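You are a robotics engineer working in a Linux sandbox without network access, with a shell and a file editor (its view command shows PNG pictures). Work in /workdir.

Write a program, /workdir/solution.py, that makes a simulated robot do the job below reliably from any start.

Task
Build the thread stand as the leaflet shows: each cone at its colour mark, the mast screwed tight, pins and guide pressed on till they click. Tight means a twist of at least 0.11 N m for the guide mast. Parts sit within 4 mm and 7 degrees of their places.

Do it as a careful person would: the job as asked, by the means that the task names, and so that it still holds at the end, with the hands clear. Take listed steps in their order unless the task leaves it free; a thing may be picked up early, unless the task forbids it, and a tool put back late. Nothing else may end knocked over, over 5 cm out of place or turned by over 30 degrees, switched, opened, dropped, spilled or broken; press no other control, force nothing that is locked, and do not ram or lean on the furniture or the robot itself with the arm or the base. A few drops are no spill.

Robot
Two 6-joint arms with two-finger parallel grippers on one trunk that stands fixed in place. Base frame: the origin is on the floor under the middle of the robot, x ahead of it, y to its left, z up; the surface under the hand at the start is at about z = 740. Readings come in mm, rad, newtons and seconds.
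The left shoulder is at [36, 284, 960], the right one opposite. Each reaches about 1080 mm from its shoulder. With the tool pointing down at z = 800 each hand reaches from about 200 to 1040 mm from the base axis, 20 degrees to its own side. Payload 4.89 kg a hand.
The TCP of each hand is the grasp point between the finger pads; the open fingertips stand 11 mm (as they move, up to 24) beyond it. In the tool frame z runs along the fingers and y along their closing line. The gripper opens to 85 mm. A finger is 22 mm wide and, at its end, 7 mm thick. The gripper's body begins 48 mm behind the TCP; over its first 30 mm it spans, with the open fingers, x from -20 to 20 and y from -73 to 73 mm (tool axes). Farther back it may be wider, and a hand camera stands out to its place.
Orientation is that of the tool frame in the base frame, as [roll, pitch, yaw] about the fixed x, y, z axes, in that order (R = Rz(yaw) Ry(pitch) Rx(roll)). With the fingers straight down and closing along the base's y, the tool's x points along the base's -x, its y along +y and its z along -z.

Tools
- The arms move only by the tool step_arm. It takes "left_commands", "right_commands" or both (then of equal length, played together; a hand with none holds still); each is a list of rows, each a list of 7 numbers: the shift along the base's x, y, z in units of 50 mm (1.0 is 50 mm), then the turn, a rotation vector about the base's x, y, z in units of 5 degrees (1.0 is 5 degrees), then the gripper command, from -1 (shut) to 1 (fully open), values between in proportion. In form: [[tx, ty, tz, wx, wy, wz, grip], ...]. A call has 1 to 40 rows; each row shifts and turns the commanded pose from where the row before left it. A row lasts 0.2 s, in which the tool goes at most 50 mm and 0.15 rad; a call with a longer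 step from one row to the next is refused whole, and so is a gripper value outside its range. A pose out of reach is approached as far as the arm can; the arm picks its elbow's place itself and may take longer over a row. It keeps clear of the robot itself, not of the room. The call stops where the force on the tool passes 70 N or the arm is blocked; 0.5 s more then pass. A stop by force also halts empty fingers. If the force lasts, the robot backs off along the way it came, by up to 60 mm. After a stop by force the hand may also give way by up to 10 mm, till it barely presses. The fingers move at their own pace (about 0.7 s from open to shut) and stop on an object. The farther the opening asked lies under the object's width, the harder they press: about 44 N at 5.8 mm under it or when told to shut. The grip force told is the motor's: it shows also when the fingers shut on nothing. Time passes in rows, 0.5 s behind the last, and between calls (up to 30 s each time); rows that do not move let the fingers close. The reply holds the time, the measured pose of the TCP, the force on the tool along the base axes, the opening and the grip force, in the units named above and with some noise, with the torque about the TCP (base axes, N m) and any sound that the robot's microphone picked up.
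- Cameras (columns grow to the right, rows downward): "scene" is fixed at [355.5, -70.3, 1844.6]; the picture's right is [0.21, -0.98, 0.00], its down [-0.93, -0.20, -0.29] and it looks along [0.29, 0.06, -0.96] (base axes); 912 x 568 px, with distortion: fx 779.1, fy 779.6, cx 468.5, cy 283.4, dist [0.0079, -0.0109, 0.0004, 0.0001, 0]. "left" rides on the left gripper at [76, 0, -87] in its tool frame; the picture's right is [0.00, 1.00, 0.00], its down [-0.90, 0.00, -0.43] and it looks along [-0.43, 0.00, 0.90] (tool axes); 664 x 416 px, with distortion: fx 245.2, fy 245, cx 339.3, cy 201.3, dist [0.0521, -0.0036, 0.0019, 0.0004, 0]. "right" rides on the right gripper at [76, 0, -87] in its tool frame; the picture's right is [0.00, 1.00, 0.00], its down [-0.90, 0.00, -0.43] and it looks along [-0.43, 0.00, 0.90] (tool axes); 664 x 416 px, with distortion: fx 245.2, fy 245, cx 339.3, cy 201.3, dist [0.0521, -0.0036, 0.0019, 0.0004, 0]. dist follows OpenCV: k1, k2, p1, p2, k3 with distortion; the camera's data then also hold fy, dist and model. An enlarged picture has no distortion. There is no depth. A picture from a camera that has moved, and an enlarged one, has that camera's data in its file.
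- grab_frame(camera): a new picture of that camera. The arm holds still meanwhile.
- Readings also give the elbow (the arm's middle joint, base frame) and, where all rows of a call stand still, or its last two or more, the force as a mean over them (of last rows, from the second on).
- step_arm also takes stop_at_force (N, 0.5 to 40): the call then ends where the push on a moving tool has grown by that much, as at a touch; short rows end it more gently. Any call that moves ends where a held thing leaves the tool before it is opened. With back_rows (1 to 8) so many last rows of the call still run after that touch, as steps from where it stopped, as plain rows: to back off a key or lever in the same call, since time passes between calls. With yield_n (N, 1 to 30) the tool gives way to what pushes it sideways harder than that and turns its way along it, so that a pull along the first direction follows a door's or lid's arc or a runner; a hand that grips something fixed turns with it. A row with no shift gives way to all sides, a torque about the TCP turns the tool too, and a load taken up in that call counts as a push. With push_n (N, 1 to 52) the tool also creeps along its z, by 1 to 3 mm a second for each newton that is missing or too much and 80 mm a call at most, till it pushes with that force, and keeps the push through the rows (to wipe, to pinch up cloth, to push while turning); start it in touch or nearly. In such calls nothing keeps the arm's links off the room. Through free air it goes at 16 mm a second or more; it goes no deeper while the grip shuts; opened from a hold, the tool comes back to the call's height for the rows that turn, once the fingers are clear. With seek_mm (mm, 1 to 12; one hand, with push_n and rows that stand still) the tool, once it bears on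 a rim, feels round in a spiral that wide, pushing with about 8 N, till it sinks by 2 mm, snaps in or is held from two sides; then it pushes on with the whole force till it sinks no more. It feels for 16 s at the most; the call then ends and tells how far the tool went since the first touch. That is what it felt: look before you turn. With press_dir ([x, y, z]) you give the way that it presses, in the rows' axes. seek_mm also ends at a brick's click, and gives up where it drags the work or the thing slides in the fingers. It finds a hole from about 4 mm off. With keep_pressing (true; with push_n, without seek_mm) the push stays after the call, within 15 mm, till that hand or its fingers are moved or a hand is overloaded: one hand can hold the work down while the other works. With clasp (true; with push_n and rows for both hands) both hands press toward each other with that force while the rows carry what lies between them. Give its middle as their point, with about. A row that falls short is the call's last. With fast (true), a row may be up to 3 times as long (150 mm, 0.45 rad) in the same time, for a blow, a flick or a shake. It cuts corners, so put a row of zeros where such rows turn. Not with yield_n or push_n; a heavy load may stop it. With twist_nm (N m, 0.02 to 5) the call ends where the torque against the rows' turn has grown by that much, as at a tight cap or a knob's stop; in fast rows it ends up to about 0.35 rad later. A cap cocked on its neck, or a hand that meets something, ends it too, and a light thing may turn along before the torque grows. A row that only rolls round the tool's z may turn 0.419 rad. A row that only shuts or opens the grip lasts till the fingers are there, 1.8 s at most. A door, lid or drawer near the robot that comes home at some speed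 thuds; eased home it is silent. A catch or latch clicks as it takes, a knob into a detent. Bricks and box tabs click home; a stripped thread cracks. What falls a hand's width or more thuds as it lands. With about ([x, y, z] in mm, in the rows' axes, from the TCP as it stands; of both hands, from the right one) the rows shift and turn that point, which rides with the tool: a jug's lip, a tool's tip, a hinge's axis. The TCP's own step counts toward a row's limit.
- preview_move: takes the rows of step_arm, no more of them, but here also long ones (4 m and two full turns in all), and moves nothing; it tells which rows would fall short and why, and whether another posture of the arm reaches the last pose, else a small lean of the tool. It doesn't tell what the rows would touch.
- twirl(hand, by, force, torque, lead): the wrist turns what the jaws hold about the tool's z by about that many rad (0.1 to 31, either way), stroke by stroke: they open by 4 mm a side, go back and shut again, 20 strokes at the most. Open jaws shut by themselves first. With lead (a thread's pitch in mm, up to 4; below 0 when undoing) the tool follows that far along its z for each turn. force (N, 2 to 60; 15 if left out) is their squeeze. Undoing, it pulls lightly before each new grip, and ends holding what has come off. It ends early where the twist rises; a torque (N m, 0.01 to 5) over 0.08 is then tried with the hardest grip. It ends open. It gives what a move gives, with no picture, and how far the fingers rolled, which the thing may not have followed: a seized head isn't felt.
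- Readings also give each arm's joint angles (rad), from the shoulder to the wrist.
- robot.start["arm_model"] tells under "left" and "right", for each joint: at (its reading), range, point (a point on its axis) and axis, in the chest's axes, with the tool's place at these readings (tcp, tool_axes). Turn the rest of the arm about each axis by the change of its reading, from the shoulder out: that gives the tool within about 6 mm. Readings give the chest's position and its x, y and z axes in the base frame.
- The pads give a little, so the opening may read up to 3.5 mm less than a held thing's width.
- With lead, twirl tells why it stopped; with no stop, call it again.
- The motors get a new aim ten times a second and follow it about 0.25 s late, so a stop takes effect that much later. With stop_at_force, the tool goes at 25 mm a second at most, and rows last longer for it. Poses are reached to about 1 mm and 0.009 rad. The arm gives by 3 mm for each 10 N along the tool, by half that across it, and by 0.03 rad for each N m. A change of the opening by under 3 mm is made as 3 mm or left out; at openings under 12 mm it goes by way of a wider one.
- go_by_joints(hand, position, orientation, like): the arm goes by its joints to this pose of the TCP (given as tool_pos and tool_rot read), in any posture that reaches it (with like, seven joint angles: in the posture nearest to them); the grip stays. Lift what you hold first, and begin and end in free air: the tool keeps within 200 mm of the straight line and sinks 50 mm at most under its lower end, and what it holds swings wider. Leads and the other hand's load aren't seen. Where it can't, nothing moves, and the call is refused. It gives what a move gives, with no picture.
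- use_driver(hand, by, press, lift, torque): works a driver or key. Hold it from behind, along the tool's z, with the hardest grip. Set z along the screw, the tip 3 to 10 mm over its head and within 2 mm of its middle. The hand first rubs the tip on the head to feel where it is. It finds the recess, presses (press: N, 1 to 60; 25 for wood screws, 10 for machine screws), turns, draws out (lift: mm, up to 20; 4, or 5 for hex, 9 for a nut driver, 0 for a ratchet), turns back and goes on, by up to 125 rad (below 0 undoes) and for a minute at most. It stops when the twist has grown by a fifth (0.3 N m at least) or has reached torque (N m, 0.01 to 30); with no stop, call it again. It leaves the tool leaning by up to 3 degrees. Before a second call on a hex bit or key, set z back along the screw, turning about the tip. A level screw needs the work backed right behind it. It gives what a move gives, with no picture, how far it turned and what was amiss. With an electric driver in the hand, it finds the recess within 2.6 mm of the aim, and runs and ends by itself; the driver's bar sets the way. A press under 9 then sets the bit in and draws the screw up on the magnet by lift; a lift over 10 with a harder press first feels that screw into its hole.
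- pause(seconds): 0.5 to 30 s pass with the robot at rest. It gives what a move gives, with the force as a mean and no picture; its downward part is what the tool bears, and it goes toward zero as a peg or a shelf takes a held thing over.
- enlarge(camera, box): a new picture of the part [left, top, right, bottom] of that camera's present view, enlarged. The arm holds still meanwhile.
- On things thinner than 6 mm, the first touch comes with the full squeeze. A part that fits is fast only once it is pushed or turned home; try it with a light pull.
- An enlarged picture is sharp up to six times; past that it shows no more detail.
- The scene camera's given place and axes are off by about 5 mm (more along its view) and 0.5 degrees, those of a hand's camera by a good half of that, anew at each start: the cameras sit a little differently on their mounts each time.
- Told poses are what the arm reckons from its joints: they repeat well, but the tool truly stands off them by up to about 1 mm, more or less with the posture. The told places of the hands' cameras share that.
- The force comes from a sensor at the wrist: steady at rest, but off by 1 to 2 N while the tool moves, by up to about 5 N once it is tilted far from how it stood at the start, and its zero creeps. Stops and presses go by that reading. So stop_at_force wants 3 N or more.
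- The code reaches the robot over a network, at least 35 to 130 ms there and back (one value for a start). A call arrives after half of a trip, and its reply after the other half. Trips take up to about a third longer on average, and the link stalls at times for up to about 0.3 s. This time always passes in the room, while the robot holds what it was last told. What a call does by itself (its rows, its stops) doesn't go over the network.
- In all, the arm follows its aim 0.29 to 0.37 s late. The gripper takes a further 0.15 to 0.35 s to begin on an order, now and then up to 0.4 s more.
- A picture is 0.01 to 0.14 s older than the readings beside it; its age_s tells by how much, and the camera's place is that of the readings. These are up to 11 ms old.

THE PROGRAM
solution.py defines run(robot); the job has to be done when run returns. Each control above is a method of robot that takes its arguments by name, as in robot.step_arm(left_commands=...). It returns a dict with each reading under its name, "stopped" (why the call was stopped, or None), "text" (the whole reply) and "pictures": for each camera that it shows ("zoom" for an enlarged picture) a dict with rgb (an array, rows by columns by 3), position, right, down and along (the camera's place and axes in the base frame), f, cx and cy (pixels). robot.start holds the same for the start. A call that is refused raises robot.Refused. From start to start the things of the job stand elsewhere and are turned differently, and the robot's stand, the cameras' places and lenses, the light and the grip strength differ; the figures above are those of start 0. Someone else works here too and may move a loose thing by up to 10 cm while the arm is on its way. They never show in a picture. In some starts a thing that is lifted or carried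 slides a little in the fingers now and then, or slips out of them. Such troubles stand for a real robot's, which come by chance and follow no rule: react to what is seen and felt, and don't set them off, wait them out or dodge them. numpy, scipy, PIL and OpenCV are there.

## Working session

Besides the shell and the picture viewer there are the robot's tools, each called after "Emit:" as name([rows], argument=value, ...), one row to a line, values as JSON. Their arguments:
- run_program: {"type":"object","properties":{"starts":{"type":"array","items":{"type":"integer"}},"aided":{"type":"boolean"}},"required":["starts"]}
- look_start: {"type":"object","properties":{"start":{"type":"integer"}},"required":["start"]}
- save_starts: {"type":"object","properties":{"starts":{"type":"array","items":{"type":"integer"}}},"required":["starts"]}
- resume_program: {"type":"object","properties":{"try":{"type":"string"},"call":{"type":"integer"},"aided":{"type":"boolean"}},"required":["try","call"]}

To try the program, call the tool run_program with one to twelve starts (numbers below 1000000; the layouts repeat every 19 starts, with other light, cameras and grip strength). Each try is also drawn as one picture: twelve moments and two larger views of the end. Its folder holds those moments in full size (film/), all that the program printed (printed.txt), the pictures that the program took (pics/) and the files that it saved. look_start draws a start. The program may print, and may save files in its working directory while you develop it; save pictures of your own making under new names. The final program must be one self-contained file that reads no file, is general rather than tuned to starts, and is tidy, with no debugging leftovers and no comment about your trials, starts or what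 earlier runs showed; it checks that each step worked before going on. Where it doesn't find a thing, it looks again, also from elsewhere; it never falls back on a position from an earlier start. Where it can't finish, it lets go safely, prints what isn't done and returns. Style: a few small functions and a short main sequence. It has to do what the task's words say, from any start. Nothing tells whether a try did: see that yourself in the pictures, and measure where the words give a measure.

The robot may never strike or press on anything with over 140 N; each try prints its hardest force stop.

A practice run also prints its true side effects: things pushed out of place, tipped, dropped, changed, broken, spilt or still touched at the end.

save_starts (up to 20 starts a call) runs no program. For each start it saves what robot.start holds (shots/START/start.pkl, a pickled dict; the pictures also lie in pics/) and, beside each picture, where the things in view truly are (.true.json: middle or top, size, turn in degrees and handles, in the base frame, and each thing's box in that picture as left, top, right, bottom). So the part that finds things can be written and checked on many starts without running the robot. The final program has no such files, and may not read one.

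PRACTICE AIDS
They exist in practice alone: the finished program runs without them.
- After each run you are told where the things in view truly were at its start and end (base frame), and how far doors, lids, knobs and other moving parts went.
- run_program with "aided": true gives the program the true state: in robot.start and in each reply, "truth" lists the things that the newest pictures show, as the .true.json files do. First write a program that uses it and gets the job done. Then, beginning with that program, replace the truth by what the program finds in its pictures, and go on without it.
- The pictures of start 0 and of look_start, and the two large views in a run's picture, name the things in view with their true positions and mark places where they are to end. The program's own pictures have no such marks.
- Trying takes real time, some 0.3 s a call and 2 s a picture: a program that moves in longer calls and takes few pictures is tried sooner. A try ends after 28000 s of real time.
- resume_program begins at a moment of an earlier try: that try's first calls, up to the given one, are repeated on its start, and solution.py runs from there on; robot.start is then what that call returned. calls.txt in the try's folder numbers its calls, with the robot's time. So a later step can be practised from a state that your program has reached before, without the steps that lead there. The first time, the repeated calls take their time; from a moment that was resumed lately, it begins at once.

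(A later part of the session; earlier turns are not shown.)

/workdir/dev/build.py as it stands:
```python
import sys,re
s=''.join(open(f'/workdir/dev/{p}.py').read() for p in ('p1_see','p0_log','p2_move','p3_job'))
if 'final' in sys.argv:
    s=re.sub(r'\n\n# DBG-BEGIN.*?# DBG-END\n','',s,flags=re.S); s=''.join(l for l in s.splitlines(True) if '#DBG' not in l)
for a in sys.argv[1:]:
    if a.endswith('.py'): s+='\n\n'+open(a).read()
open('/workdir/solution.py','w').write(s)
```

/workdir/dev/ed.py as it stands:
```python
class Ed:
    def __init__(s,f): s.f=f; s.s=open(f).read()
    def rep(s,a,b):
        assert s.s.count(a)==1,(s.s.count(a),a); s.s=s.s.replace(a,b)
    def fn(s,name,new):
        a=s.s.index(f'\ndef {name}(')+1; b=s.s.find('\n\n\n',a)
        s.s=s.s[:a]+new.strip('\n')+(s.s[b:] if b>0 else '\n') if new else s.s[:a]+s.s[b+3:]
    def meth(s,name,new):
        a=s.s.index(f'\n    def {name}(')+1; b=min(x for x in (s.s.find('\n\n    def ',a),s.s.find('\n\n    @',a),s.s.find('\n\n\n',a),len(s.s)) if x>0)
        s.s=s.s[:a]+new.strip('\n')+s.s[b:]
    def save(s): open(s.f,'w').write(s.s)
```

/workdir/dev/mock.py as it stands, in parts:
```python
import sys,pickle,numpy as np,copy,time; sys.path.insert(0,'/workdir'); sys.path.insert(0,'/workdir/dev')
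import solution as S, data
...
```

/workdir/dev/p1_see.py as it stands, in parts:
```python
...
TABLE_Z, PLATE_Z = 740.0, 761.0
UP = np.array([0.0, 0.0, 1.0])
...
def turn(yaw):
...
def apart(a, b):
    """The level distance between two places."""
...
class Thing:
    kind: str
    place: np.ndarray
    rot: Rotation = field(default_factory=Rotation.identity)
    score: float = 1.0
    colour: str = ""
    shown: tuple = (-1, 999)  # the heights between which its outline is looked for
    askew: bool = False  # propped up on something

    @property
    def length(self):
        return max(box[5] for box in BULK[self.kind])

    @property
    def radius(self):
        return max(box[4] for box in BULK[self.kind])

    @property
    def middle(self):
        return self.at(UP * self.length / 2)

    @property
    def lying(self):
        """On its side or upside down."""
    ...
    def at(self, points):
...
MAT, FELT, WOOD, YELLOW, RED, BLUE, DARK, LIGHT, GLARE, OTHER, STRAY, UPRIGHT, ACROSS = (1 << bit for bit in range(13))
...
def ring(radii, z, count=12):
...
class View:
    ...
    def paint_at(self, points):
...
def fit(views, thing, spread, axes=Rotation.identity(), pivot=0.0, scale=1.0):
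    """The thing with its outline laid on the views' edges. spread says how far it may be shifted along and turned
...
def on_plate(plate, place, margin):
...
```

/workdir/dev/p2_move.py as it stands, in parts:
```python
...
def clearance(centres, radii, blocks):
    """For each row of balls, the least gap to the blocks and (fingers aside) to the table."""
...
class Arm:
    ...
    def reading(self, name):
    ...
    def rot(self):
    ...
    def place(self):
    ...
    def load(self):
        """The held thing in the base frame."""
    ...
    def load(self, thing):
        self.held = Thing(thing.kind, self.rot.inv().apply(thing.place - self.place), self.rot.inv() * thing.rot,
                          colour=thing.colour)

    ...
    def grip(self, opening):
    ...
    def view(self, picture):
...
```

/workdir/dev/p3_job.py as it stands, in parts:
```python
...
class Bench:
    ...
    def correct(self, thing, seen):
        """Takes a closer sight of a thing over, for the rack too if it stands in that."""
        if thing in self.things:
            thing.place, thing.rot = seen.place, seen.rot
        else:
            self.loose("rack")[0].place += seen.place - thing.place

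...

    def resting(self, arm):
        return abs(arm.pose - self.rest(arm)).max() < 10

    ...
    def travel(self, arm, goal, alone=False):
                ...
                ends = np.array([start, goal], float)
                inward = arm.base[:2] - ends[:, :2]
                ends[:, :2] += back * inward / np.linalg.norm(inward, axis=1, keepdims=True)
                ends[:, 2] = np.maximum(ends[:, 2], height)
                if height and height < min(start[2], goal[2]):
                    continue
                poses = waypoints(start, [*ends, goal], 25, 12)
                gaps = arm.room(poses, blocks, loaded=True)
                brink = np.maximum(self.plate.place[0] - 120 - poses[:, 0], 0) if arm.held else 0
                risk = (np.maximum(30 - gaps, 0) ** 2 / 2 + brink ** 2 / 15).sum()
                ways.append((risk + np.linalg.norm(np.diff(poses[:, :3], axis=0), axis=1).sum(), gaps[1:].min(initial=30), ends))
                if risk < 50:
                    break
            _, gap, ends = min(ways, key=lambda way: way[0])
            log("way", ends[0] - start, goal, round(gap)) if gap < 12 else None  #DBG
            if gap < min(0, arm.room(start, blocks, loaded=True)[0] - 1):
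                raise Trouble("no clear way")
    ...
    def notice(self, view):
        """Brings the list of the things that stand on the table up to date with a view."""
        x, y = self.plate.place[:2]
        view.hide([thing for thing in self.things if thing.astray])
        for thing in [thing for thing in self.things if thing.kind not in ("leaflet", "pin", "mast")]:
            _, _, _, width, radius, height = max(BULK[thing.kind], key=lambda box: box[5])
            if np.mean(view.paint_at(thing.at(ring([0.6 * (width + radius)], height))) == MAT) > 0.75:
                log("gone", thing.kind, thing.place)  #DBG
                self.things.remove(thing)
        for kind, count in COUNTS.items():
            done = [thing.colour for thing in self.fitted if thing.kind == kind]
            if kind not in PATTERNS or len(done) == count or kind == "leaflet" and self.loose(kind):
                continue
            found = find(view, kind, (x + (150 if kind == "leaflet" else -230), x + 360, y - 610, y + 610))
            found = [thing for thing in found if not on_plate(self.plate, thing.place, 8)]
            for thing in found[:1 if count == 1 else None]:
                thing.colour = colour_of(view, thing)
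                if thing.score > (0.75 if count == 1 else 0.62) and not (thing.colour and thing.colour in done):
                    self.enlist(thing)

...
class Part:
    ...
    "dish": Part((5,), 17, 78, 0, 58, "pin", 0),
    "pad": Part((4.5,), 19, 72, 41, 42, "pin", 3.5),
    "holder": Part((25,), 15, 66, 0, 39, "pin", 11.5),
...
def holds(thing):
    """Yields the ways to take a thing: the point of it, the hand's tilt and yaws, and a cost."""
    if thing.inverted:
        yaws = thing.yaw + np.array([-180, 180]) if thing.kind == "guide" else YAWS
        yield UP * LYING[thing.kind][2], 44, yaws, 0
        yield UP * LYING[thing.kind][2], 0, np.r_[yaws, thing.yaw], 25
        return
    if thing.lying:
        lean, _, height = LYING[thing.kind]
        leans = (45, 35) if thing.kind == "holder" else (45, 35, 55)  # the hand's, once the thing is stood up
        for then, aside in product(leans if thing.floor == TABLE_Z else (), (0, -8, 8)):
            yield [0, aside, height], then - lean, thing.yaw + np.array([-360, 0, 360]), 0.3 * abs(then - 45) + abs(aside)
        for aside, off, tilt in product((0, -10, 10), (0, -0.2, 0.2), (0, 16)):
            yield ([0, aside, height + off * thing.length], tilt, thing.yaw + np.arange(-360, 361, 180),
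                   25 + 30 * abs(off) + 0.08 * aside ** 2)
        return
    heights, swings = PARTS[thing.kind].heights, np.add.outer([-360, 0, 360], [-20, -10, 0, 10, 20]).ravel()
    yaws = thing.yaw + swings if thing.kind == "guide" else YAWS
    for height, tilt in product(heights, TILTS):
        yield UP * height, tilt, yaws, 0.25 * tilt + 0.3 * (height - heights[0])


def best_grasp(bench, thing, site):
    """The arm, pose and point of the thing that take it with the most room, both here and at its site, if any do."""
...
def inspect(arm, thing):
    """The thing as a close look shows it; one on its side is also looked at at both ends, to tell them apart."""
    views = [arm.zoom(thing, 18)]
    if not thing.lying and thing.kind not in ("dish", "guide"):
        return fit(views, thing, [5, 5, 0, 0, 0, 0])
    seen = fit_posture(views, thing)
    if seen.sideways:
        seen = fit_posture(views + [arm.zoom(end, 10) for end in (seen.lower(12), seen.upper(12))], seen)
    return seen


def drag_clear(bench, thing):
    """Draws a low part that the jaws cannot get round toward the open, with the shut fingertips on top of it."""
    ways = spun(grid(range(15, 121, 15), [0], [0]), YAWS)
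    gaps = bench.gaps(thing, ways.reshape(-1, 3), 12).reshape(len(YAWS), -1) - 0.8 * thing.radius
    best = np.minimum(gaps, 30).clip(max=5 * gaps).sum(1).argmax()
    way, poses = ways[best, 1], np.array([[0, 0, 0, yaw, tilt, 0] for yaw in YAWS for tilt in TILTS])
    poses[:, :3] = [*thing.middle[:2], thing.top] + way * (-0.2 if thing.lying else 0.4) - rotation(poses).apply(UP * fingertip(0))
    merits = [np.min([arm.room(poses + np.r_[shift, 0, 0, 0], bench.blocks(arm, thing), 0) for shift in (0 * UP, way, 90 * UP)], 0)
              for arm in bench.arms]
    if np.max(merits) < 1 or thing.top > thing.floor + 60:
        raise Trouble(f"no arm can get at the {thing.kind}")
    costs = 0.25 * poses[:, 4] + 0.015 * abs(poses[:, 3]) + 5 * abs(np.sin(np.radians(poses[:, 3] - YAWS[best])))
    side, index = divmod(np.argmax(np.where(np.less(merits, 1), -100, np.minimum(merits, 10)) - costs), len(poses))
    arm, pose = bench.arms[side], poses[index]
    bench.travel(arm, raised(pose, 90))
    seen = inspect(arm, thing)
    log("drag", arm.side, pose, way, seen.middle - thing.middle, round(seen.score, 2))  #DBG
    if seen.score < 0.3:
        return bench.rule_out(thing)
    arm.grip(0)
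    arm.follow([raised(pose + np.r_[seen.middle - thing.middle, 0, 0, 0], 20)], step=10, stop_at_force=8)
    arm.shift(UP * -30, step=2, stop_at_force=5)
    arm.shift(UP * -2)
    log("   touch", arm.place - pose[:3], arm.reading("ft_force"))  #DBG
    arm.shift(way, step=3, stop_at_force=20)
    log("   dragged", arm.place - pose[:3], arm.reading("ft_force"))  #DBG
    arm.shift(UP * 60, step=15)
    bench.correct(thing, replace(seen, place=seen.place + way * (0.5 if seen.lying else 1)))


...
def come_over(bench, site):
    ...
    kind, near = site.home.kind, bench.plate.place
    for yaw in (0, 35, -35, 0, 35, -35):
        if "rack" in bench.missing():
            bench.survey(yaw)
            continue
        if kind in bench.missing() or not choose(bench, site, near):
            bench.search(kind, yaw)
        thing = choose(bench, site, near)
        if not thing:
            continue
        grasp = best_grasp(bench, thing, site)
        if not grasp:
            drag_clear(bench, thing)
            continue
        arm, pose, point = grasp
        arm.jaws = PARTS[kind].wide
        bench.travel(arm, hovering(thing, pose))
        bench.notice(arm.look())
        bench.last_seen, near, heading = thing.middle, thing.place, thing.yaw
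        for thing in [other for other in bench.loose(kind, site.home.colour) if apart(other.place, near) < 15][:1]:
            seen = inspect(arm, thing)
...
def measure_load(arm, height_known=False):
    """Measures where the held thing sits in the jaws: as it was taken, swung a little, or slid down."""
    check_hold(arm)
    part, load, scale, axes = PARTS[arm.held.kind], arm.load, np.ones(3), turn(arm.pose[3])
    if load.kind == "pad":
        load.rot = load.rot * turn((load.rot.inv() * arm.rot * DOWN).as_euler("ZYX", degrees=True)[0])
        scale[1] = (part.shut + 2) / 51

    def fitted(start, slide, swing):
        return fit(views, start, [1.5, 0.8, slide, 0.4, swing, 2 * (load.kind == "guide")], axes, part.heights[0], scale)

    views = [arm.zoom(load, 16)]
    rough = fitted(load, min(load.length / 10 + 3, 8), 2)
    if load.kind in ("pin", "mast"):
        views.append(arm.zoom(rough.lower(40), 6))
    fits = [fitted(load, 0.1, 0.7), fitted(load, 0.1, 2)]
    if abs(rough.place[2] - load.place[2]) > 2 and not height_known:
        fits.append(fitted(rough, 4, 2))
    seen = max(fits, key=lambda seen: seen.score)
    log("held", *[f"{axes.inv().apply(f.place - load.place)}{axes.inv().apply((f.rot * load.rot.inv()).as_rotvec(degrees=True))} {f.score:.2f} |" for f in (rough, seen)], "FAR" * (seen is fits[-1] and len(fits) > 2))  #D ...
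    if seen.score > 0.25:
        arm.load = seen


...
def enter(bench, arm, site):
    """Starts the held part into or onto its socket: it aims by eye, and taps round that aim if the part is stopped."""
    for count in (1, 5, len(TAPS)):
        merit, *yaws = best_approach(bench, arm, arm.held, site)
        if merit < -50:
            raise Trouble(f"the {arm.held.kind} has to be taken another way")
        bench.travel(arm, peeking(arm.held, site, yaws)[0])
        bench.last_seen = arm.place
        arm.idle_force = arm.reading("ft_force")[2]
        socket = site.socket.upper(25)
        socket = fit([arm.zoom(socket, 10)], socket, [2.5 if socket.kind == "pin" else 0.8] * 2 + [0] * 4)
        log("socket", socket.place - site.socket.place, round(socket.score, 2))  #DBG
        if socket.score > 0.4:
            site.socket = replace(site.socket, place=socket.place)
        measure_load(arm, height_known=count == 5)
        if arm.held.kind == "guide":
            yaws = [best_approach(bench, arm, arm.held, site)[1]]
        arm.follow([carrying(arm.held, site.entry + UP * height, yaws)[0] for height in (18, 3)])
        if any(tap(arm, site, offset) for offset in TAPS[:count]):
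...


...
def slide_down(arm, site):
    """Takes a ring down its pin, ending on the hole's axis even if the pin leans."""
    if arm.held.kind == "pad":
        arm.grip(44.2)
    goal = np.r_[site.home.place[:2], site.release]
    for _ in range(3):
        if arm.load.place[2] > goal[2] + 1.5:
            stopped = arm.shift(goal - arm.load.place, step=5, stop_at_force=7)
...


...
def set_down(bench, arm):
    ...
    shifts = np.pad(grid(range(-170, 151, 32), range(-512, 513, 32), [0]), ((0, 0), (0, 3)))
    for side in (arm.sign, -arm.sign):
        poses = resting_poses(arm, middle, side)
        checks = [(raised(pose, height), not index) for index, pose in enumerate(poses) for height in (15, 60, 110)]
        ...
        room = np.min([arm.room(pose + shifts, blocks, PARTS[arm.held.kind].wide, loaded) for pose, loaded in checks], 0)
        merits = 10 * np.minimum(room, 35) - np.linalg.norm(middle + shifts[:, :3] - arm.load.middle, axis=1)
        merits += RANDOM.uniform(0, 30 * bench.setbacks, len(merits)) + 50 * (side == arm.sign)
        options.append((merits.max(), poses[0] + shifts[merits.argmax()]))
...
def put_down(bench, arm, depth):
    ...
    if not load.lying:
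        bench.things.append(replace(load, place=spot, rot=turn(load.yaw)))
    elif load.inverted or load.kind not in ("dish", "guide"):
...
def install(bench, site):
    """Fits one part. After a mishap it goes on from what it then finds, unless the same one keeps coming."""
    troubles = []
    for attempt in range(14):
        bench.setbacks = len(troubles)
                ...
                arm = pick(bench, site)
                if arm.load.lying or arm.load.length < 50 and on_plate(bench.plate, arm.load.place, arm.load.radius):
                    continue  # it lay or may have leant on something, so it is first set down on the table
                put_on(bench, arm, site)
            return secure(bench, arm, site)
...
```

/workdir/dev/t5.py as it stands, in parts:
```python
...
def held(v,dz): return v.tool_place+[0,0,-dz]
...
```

```bash
cd /workdir/dev; cp p3_job.py /tmp/p3_c.py; cp p2_move.py /tmp/p2_c.py; cp p1_see.py /tmp/p1_c.py
cat > /tmp/e1.py <<'EOF'
import sys; sys.path.insert(0,'/workdir/dev')
from ed import Ed
e=Ed('/workdir/dev/p3_job.py')
# A
e.rep('''    def resting(self, arm):
''','''    @property
    def brink(self):
        """The x before which a loose part is too near the table's edge."""
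        return self.plate.place[0] - 120

    def resting(self, arm):
''')
e.rep('''np.maximum(self.plate.place[0] - 120 - poses[:, 0], 0)''','''np.maximum(self.brink - poses[:, 0], 0)''')
e.rep('''    best = np.minimum(gaps, 30).clip(max=5 * gaps).sum(1).argmax()
''','''    gaps = np.minimum(gaps, thing.middle[0] + ways[..., 0] - bench.brink)
    inward = ways[:, 0] @ (bench.plate.place - thing.middle) / 500
    best = np.argmax(np.minimum(gaps, 30).clip(max=5 * gaps).sum(1) + inward)
''')
# B
e.rep('''    for side in (arm.sign, -arm.sign):
        poses = resting_poses''','''    free = clearance(middle + shifts[:, None, :3], 0, blocks) - arm.held.radius
    for side in (arm.sign, -arm.sign):
        poses = resting_poses''')
e.rep('''        merits = 10 * np.minimum(room, 35) - np.linalg.norm(middle + shifts[:, :3] - arm.load.middle, axis=1)
''','''        merits = 10 * np.minimum(room, 35) + 4 * np.minimum(free, 50)
        merits -= np.linalg.norm(middle + shifts[:, :3] - arm.load.middle, axis=1)
''')
# C
e.rep('''            if np.mean(view.paint_at(thing.at(ring([0.6 * (width + radius)], height))) == MAT) > 0.75:
''','''            bare = np.mean(view.paint_at(thing.at(ring([0.6 * (width + radius)], height))) == MAT)
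            if bare > 0.75 and apart(thing.place, view.place) < 1.4 * (view.place[2] - TABLE_Z):
''')
# D
e.rep('''            thing.place, thing.rot = seen.place, seen.rot
''','''            thing.place, thing.rot, thing.askew = seen.place, seen.rot, seen.askew
''')
e.rep('''thing.kind not in ("dish", "guide"):
        return fit(views, thing, [5, 5, 0, 0, 0, 0])''','''thing.kind not in ("dish", "pad", "guide"):
        return fit(views, thing, [5, 5, 0, 0, 0, 0])''')
e.rep('''        yield UP * height, tilt, yaws, 0.25 * tilt + 0.3 * (height - heights[0])
''','''        yield UP * height, tilt, yaws, 0.25 * tilt + 0.3 * (height - heights[0])
    for point in ring([8], heights[0], 4) if thing.askew else ():
        yield point, 0, yaws, 35
''')
e.rep('''bench.things.append(replace(load, place=spot, rot=turn(load.yaw)))''','''bench.things.append(replace(load, place=spot, rot=turn(load.yaw), askew=False))''')
e.rep('''                if arm.load.lying or arm.load.length < 50 and on_plate(bench.plate, arm.load.place, arm.load.radius):
                    continue  # it lay or may have leant on something, so it is first set down on the table
''','''                if arm.load.lying or arm.load.askew and attempt < 6:
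                    continue  # it is first set down straight on the table
''')
# E
e.rep('''"pad": Part((4.5,), 19, 72, 41, 42, "pin", 3.5)''','''"pad": Part((4.5,), 19, 72, 36, 40, "pin", 3.5)''')
e.rep('''scale[1] = (part.shut + 2) / 51''','''scale[1] = (arm.jaws + 2) / 51''')
e.rep('''        bench.last_seen = arm.place
        arm.idle_force = arm.reading("ft_force")[2]
''','''        if arm.held.kind == "pad":
            arm.grip(41)  # squeezed harder, its hole would bind on the pin
        bench.last_seen = arm.place
        arm.idle_force = arm.reading("ft_force")[2]
''')
# F
e.rep('''        if not thing:
            continue
        grasp''','''        if not thing:
            if yaw < 0:
                break
            continue
        grasp''')
e.save()
e=Ed('/workdir/dev/p2_move.py')
e.rep('''        self.held = Thing(thing.kind, self.rot.inv().apply(thing.place - self.place), self.rot.inv() * thing.rot,
                          colour=thing.colour)''','''        self.held = Thing(thing.kind, self.rot.inv().apply(thing.place - self.place), self.rot.inv() * thing.rot,
                          colour=thing.colour, askew=thing.askew)''')
e.save()
EOF
python3 /tmp/e1.py && python3 build.py && grep -n "def clearance" -A10 p2_move.py | head -3; cat mock.py | head -80; cat t22.py
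```

```text
38:def clearance(centres, radii, blocks):
39-    """For each row of balls, the least gap to the blocks and (fingers aside) to the table."""
40-    x, y, yaw, length, width, radius, top = np.float32(blocks).T
import sys,pickle,numpy as np,copy,time; sys.path.insert(0,'/workdir'); sys.path.insert(0,'/workdir/dev')
import solution as S, data
from scipy.spatial.transform import Rotation as Rot
LAY=pickle.load(open('/workdir/dev/lay.pkl','rb'))
class Robot:
    class Refused(Exception): pass
    def __init__(s,n):
        s.start=pickle.load(open(f'/workdir/shots/{n}/start.pkl','rb')); s.r={k:v for k,v in s.start.items() if k!='pictures'}; s.r['stopped']=None; s.yaw={'left':0,'right':0}; s.calls=0
    def step_arm(s,**k):
        s.calls+=1
        for h,sg in (('left',1),('right',-1)):
            rows=k.get(h+'_commands')
            if not rows: continue
            assert len(rows)<=40
            p=np.array(s.r[h+'_tool_pos']); R=Rot.from_euler('xyz',s.r[h+'_tool_rot'])
            for r in rows:
                r=np.array(r); assert np.linalg.norm(r[:3])<=1 and np.linalg.norm(r[3:6])*5<=8.59 and abs(r[6])<=1,r
                p=p+r[:3]*50; R=Rot.from_rotvec(r[3:6]*5,degrees=True)*R; s.yaw[h]+=r[5]*5
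                s.r['time_s']+=max(.2,np.linalg.norm(r[:3])*2*('stop_at_force' in k))
            s.r['time_s']+=.6
            s.r={**s.r,h+'_tool_pos':p,h+'_tool_rot':R.as_euler('xyz'),h+'_joint angles':[0]*6+[np.radians(s.yaw[h])*sg],'stopped':None}
        return s.r
    def twirl(s,**k): return {**s.r,'stopped':'twist'}
def go(n):
    def notice(b,v):
        if not getattr(b,'once',0): b.once=1; b.things=[S.Thing(k,p,S.turn(y),1,c) for k,p,y,c in LAY[n]]
    S.Bench.notice=notice; S.Arm.look=lambda s:1; S.sight=lambda a,s:s.home; S.Arm.zoom=lambda s,*a,**k:1
    S.find=lambda *a:[S.Thing('plate',np.array([*data.MID[n],740.]))]
    S.fit=lambda v,t,*a:S.Thing(t.kind,t.place.copy(),t.rot,1.,t.colour); S.check_hold=lambda a:None; S.is_fast=lambda a:True; S.press=lambda a,f:True
    def cal(v,p): S.log('calibviews',len(v)); return np.zeros(9),0
    S.calibrate=cal; S.colour_at=lambda v,P:['yellow','red','blue'][int(round(1-(P[0][1]-data.MID[n][1])/95))]
    r=Robot(n); t=time.process_time(); S.run(r); L=open('log.txt').read().split('\n')
    print(n,'sim',round(r.r['time_s']),'calls',r.calls,'cpu',round(time.process_time()-t),[l.split()[-1] for l in L if 'calibv' in l],' '.join(f"{l.split()[2][:3]}{l.split()[3][0].upper()}{l.split('[')[1].split()[4].split('.')[0]}:{l.split()[-1]}" for l in L if ' grasp' in l))
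    print('   ',[l[7:] for l in L if ' way [' in l and int(l.split()[-1])<6 or ' mast ' in l and 'grasp' not in l and 'CONF' not in l])
for n in map(int,sys.argv[1:]): go(n)
import sys; args=sys.argv[1:]; sys.argv=sys.argv[:1]
from mock import *
from multiprocessing import Pool
import os,collections
def trial(seed):
    os.makedirs(f'/tmp/mk{os.getpid()}',exist_ok=True); os.chdir(f'/tmp/mk{os.getpid()}')
    rg=np.random.default_rng(seed); n=int(rg.choice([n for n in LAY if n!=10])); KS=args[1].split(','); kind=KS[seed%len(KS)]
    S.Bench.notice=lambda b,v:None; S.Arm.look=lambda s:1; S.sight=lambda a,s:s.home; S.Arm.zoom=lambda s,*a,**k:1
    S.fit=lambda v,t,*a:S.replace(t,place=t.place.copy(),score=1.); S.check_hold=lambda a:None; S.is_fast=lambda a:True; S.press=lambda a,f:True
    S.inspect=lambda a,t:S.replace(t,score=1.)
    S.Bench.follow_plate=lambda b,t:None; S.Bench.search=lambda b,k,y:b.things.append(S.Thing(k,np.r_[b.last_seen[:2],740.],S.turn(b.fy)))
    r=Robot(n); b=S.Bench(r); S.log_start(b); b.plate=S.Thing('plate',np.array([*data.MID[n],740.])); b.mapped=True; b.fy=rg.uniform(-180,180); b.marks=['yellow','red','blue']
    b.things=[S.Thing(k,p,S.turn(y),1,c) for k,p,y,c in LAY[n]]
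    i=S.STEPS.index((kind,1))
    for k,st in S.STEPS[:i+1]:
        site=S.site_of(b,k,st); t=b.loose(k,site.home.colour)[0]; b.forget(t)
        if (k,st)!=(kind,1): b.fitted.append(site.home)
    for _ in range(999):
        p=b.plate.at([rg.normal(20,110),rg.normal(0,170),0]); p[2]=761 if S.on_plate(b.plate,p,0) else 740
        t=S.laid(S.Thing(kind,p,colour=site.home.colour),p,rg.uniform(-180,180))
        c=t.at(S.grid([0],[0],np.linspace(t.radius*.7,t.length-t.radius*.7,9))); c=t.at(S.grid([-71],np.linspace(-100,100,7),[0]).tolist()+[[0,0,0],[-35,0,0]]) if kind=='guide' else c; c[:,2]=p[2]+12
        if abs(p[0]-b.plate.place[0])<200 and S.clearance(c[None],np.full(9,min(9.9,t.radius)),b.blocks(b.arms[0],t if 0 else None)[:] if p[2]==740 else [x for x in b.blocks(b.arms[0]) if x[6]!=761])[0]>max(0,t.radius-10): break
    b.things.append(t); res='ok'
    try: S.install(b,site)
    except S.Trouble as e: res=str(e)
    L=open('log.txt').read().split('\n')
    return kind,res,tuple(l.split('[')[1].split()[4].split('.')[0] for l in L if ' grasp' in l),n,(p-b.plate.place).round().tolist(),round(t.yaw),[l[15:] for l in L if 'TROUBLE' in l][:1],seed
if len(args)>2:
    trial(int(args[2])); print(open('log.txt').read()[-1500:]); sys.exit()
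R=Pool(2).map(trial,range(int(args[0])))
print(collections.Counter((r[0],r[1],len(r[2])) for r in R))
for r in [r for r in R if r[1]!='ok' or len(r[2])>3 or r[6]][:25]: print(r[0],r[1][:20],r[2][:4],*r[3:])
```

```bash
cd /workdir/dev; cat > /tmp/e2.py <<'EOF'
import sys; sys.path.insert(0,'/workdir/dev')
from ed import Ed
e=Ed('/workdir/dev/p3_job.py')
e.rep('''    troubles = []
''','''    troubles, levelled = [], False
''')
e.rep('''                if arm.load.lying or arm.load.askew and attempt < 6:
                    continue  # it is first set down straight on the table
''','''                if arm.load.lying or arm.load.askew and not levelled:
                    levelled = True
                    continue  # it is first set down straight on the table
''')
e.save()
EOF
python3 /tmp/e2.py && python3 build.py && time python3 mock.py 0 3 12 && time python3 t22.py 120 dish,guide && time python3 t22.py 160 pin,holder,mast,cone; nproc; grep -h " seen" ../runs/019*/log.txt | awk '{print $NF}' | sort -n | awk '{a[NR]=$1} END{print a[1],a[int(NR*.02)],a[int(NR*.1)],a[int(NR*.5)],NR}'
```

```text
0 sim 437 calls 216 cpu 3 ['4', '4'] pinL0:39 pinL0:38 pinL16:33 disL0:40 disL0:39 disL0:39 padL0:40 padL0:40 padL0:40 holR0:37 holR0:40 holR0:40 masR8:38 conR0:39 conR0:39 conR0:38 guiR0:40
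    ['mast right [0.00 0.00 0.00] [0.00 0.00 0.00] 1.0']

3 sim 445 calls 217 cpu 3 ['4', '4'] pinL0:39 pinL0:38 pinL16:33 disL0:38 disL0:39 disL0:39 padL0:40 padL0:40 padL0:40 holL8:36 holR8:33 holR16:34 masL0:37 conR0:36 conR0:39 conR0:38 guiR0:36
    ['mast left [0.00 0.00 0.00] [0.00 0.00 0.00] 1.0']

12 sim 449 calls 217 cpu 3 ['4', '4'] pinL0:39 pinL0:38 pinL24:33 disL0:39 disL0:39 disL0:39 padL0:40 padL0:40 padL0:40 holL0:40 holR24:31 holR8:34 masL8:35 conL32:31 conR16:32 conR8:37 guiR32:31
    ['mast left [0.00 0.00 0.00] [0.00 0.00 0.00] 1.0', 'way [-65.91 -23.58 107.46  0.00  0.00  0.00] [833.68 72.68 971.04 15.00 16.00 -0.00] 5']
Counter({('dish', 'ok', 2): 51, ('guide', 'ok', 2): 27, ('guide', 'ok', 3): 17, ('dish', 'ok', 3): 8, ('guide', 'ok', 5): 5, ('guide', 'ok', 4): 3, ('guide', 'the next guide is not to be found', 24): 2, ('guide', 'ok', 6): 2, ('guide', 'no arm can get at the guide', 4): 1, ('guide', 'ok', 10): 1, ('dish', 'no clear way', 2): 1, ('guide', 'ok', 8): 1, ('guide', 'no clear way', 6): 1})
guide ok ('44', '0', '44', '0') 7 [102.0, 278.0, 0.0] 55 [] 5
guide no arm can get at th ('44', '44', '44', '44') 9 [-19.0, -42.0, 21.0] -22 ['no arm can get at the guide'] 13
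guide ok ('44', '44', '0', '44') 8 [22.0, -138.0, 21.0] 85 [] 17
guide ok ('44', '0', '0', '0') 5 [-38.0, -387.0, 0.0] -179 ['no clear way'] 25
guide the next guide is no ('44', '44', '44', '44') 12 [82.0, -112.0, 21.0] 104 ['the next guide is not to be found'] 29
guide ok ('44', '44', '44', '44') 12 [58.0, 73.0, 21.0] -98 ['the next guide is not to be found'] 39
guide ok ('44', '0') 7 [-129.0, -222.0, 0.0] 84 ['no clear way'] 41
guide ok ('44', '44', '0', '44') 5 [-44.0, -154.0, 0.0] 31 [] 43
guide ok ('44', '44', '44', '0') 12 [-46.0, -115.0, 21.0] 10 [] 45
dish no clear way ('0', '44') 1 [109.0, -213.0, 0.0] 131 ['no clear way'] 60
guide ok ('44', '44', '0', '44') 12 [76.0, 59.0, 21.0] -107 [] 71
guide the next guide is no ('44', '44', '44', '44') 7 [65.0, 74.0, 21.0] 156 ['the next guide is not to be found'] 75
guide ok ('44', '44', '44', '44') 0 [43.0, -131.0, 21.0] 96 [] 81
guide ok ('44', '44', '44', '0') 7 [-45.0, 10.0, 21.0] 0 [] 85
guide ok ('0', '44', '0', '32') 12 [96.0, -267.0, 0.0] -56 ['the guide has to be taken another way'] 99
guide ok ('44', '0', '44', '8') 1 [15.0, 302.0, 0.0] -3 [] 107
guide no clear way ('0', '44', '0', '0') 3 [13.0, -380.0, 0.0] -15 ['no clear way'] 113
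guide ok ('44', '44', '0', '44') 6 [-79.0, 0.0, 0.0] -32 [] 115
Counter({('mast', 'ok', 2): 25, ('cone', 'ok', 2): 24, ('holder', 'ok', 3): 22, ('pin', 'ok', 3): 21, ('pin', 'ok', 2): 17, ('holder', 'ok', 2): 14, ('cone', 'ok', 3): 14, ('mast', 'ok', 3): 11, ('mast', 'ok', 5): 3, ('holder', 'ok', 5): 2, ('cone', 'ok', 5): 1, ('holder', 'the next holder is not to be found', 24): 1, ('holder', 'ok', 6): 1, ('mast', 'ok', 4): 1, ('pin', 'ok', 5): 1, ('pin', 'ok', 7): 1, ('cone', 'no clear way', 4): 1})
mast ok ('-46', '-46', '0', '-46') 8 [-70.0, -58.0, 0.0] 91 [] 10
mast ok ('16', '-46', '0', '0') 1 [157.0, 6.0, 0.0] 78 ['no clear way'] 14
mast ok ('-46', '0', '0') 8 [-156.0, 160.0, 0.0] 121 ['no clear way'] 22
mast ok ('-46', '8', '0', '8') 1 [-87.0, -36.0, 0.0] 102 ['no clear way'] 30
mast ok ('-46', '0', '0') 2 [-108.0, 153.0, 0.0] -131 ['no clear way'] 38
cone ok ('0', '0', '16', '-49') 12 [58.0, 73.0, 21.0] -98 [] 39
holder the next holder is n ('-51', '-51', '-51', '-51') 12 [180.0, -39.0, 0.0] -142 ['the next holder is not to be found'] 45
holder ok ('-51', '-51', '-51', '16') 0 [46.0, -258.0, 0.0] 56 [] 49
mast ok ('0', '16', '-46', '0') 8 [-45.0, -73.0, 21.0] -95 [] 50
holder ok ('-51', '-51', '16', '-51') 8 [118.0, -158.0, 0.0] -142 [] 53
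pin ok ('-45', '-45', '0', '-45') 12 [84.0, -287.0, 0.0] 78 [] 72
pin ok ('-45', '-45', '-45', '-45') 7 [-75.0, 193.0, 0.0] -42 [] 84
cone no clear way ('-39', '-39', '-39', '-39') 5 [118.0, -384.0, 0.0] -152 ['no clear way'] 111
holder ok ('-51', '-51', '16', '-51') 5 [-84.0, -95.0, 0.0] 50 [] 145
2
0.06 0.21 0.59 0.72 207
real	0m10.005s
user	0m8.939s
sys	0m0.575s

real	1m19.712s
user	2m5.212s
sys	0m22.695s

real	1m44.186s
user	2m48.726s
sys	0m36.909s
```

```bash
cd /workdir/dev; python3 build.py
tail -5 ../solution.py; cat sm.py
```

```text
            steps.pop(0)
    except (Trouble, robot.Refused) as trouble:
        print(f"Stopped: {trouble}. Not done: " + ", ".join(kind for kind, _ in steps))
    retire(bench)
    log_end()  #DBG
"""compact summary of runs: python3 dev/sm.py 014 [start]"""
import sys,glob,re
for d in sorted(glob.glob(f'/workdir/runs/{sys.argv[1]}_start{sys.argv[2] if len(sys.argv)>2 else "*"}')):
    L=open(d+'/log.txt').read().splitlines(); out=[]; cur=None
    for l in L:
        t=l[:6].strip(); b=l[7:].strip()
        if b.startswith('=='): cur=[b.split("'")[1][:3],0,'']; out.append(cur)
        elif cur is None: continue
        elif b.startswith('tap'): cur[1]+=1
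        elif b.startswith('held') and 'FAR' in b: cur[2]+='F'
        elif b.startswith('TROUBLE'): cur[2]+=f'<{t} {b[8:]}>'
        elif b.startswith('survey'): cur[2]+='S'
        elif b.startswith('new') : cur[2]+='n'
        elif b.startswith('gone') : cur[2]+='g'
        elif b.startswith('pull') : cur[2]+='p'
        elif b.startswith('way') and int(b.split()[-1])<4: cur[2]+='w'
        elif b.startswith('reply') and 'snap' not in b: cur[2]+=f'<{t} {b[6:50]}>'
    print(d.split('/')[-1],L[-1][:6],' '.join(f'{k}{n}{x}' for k,n,x in out))
```

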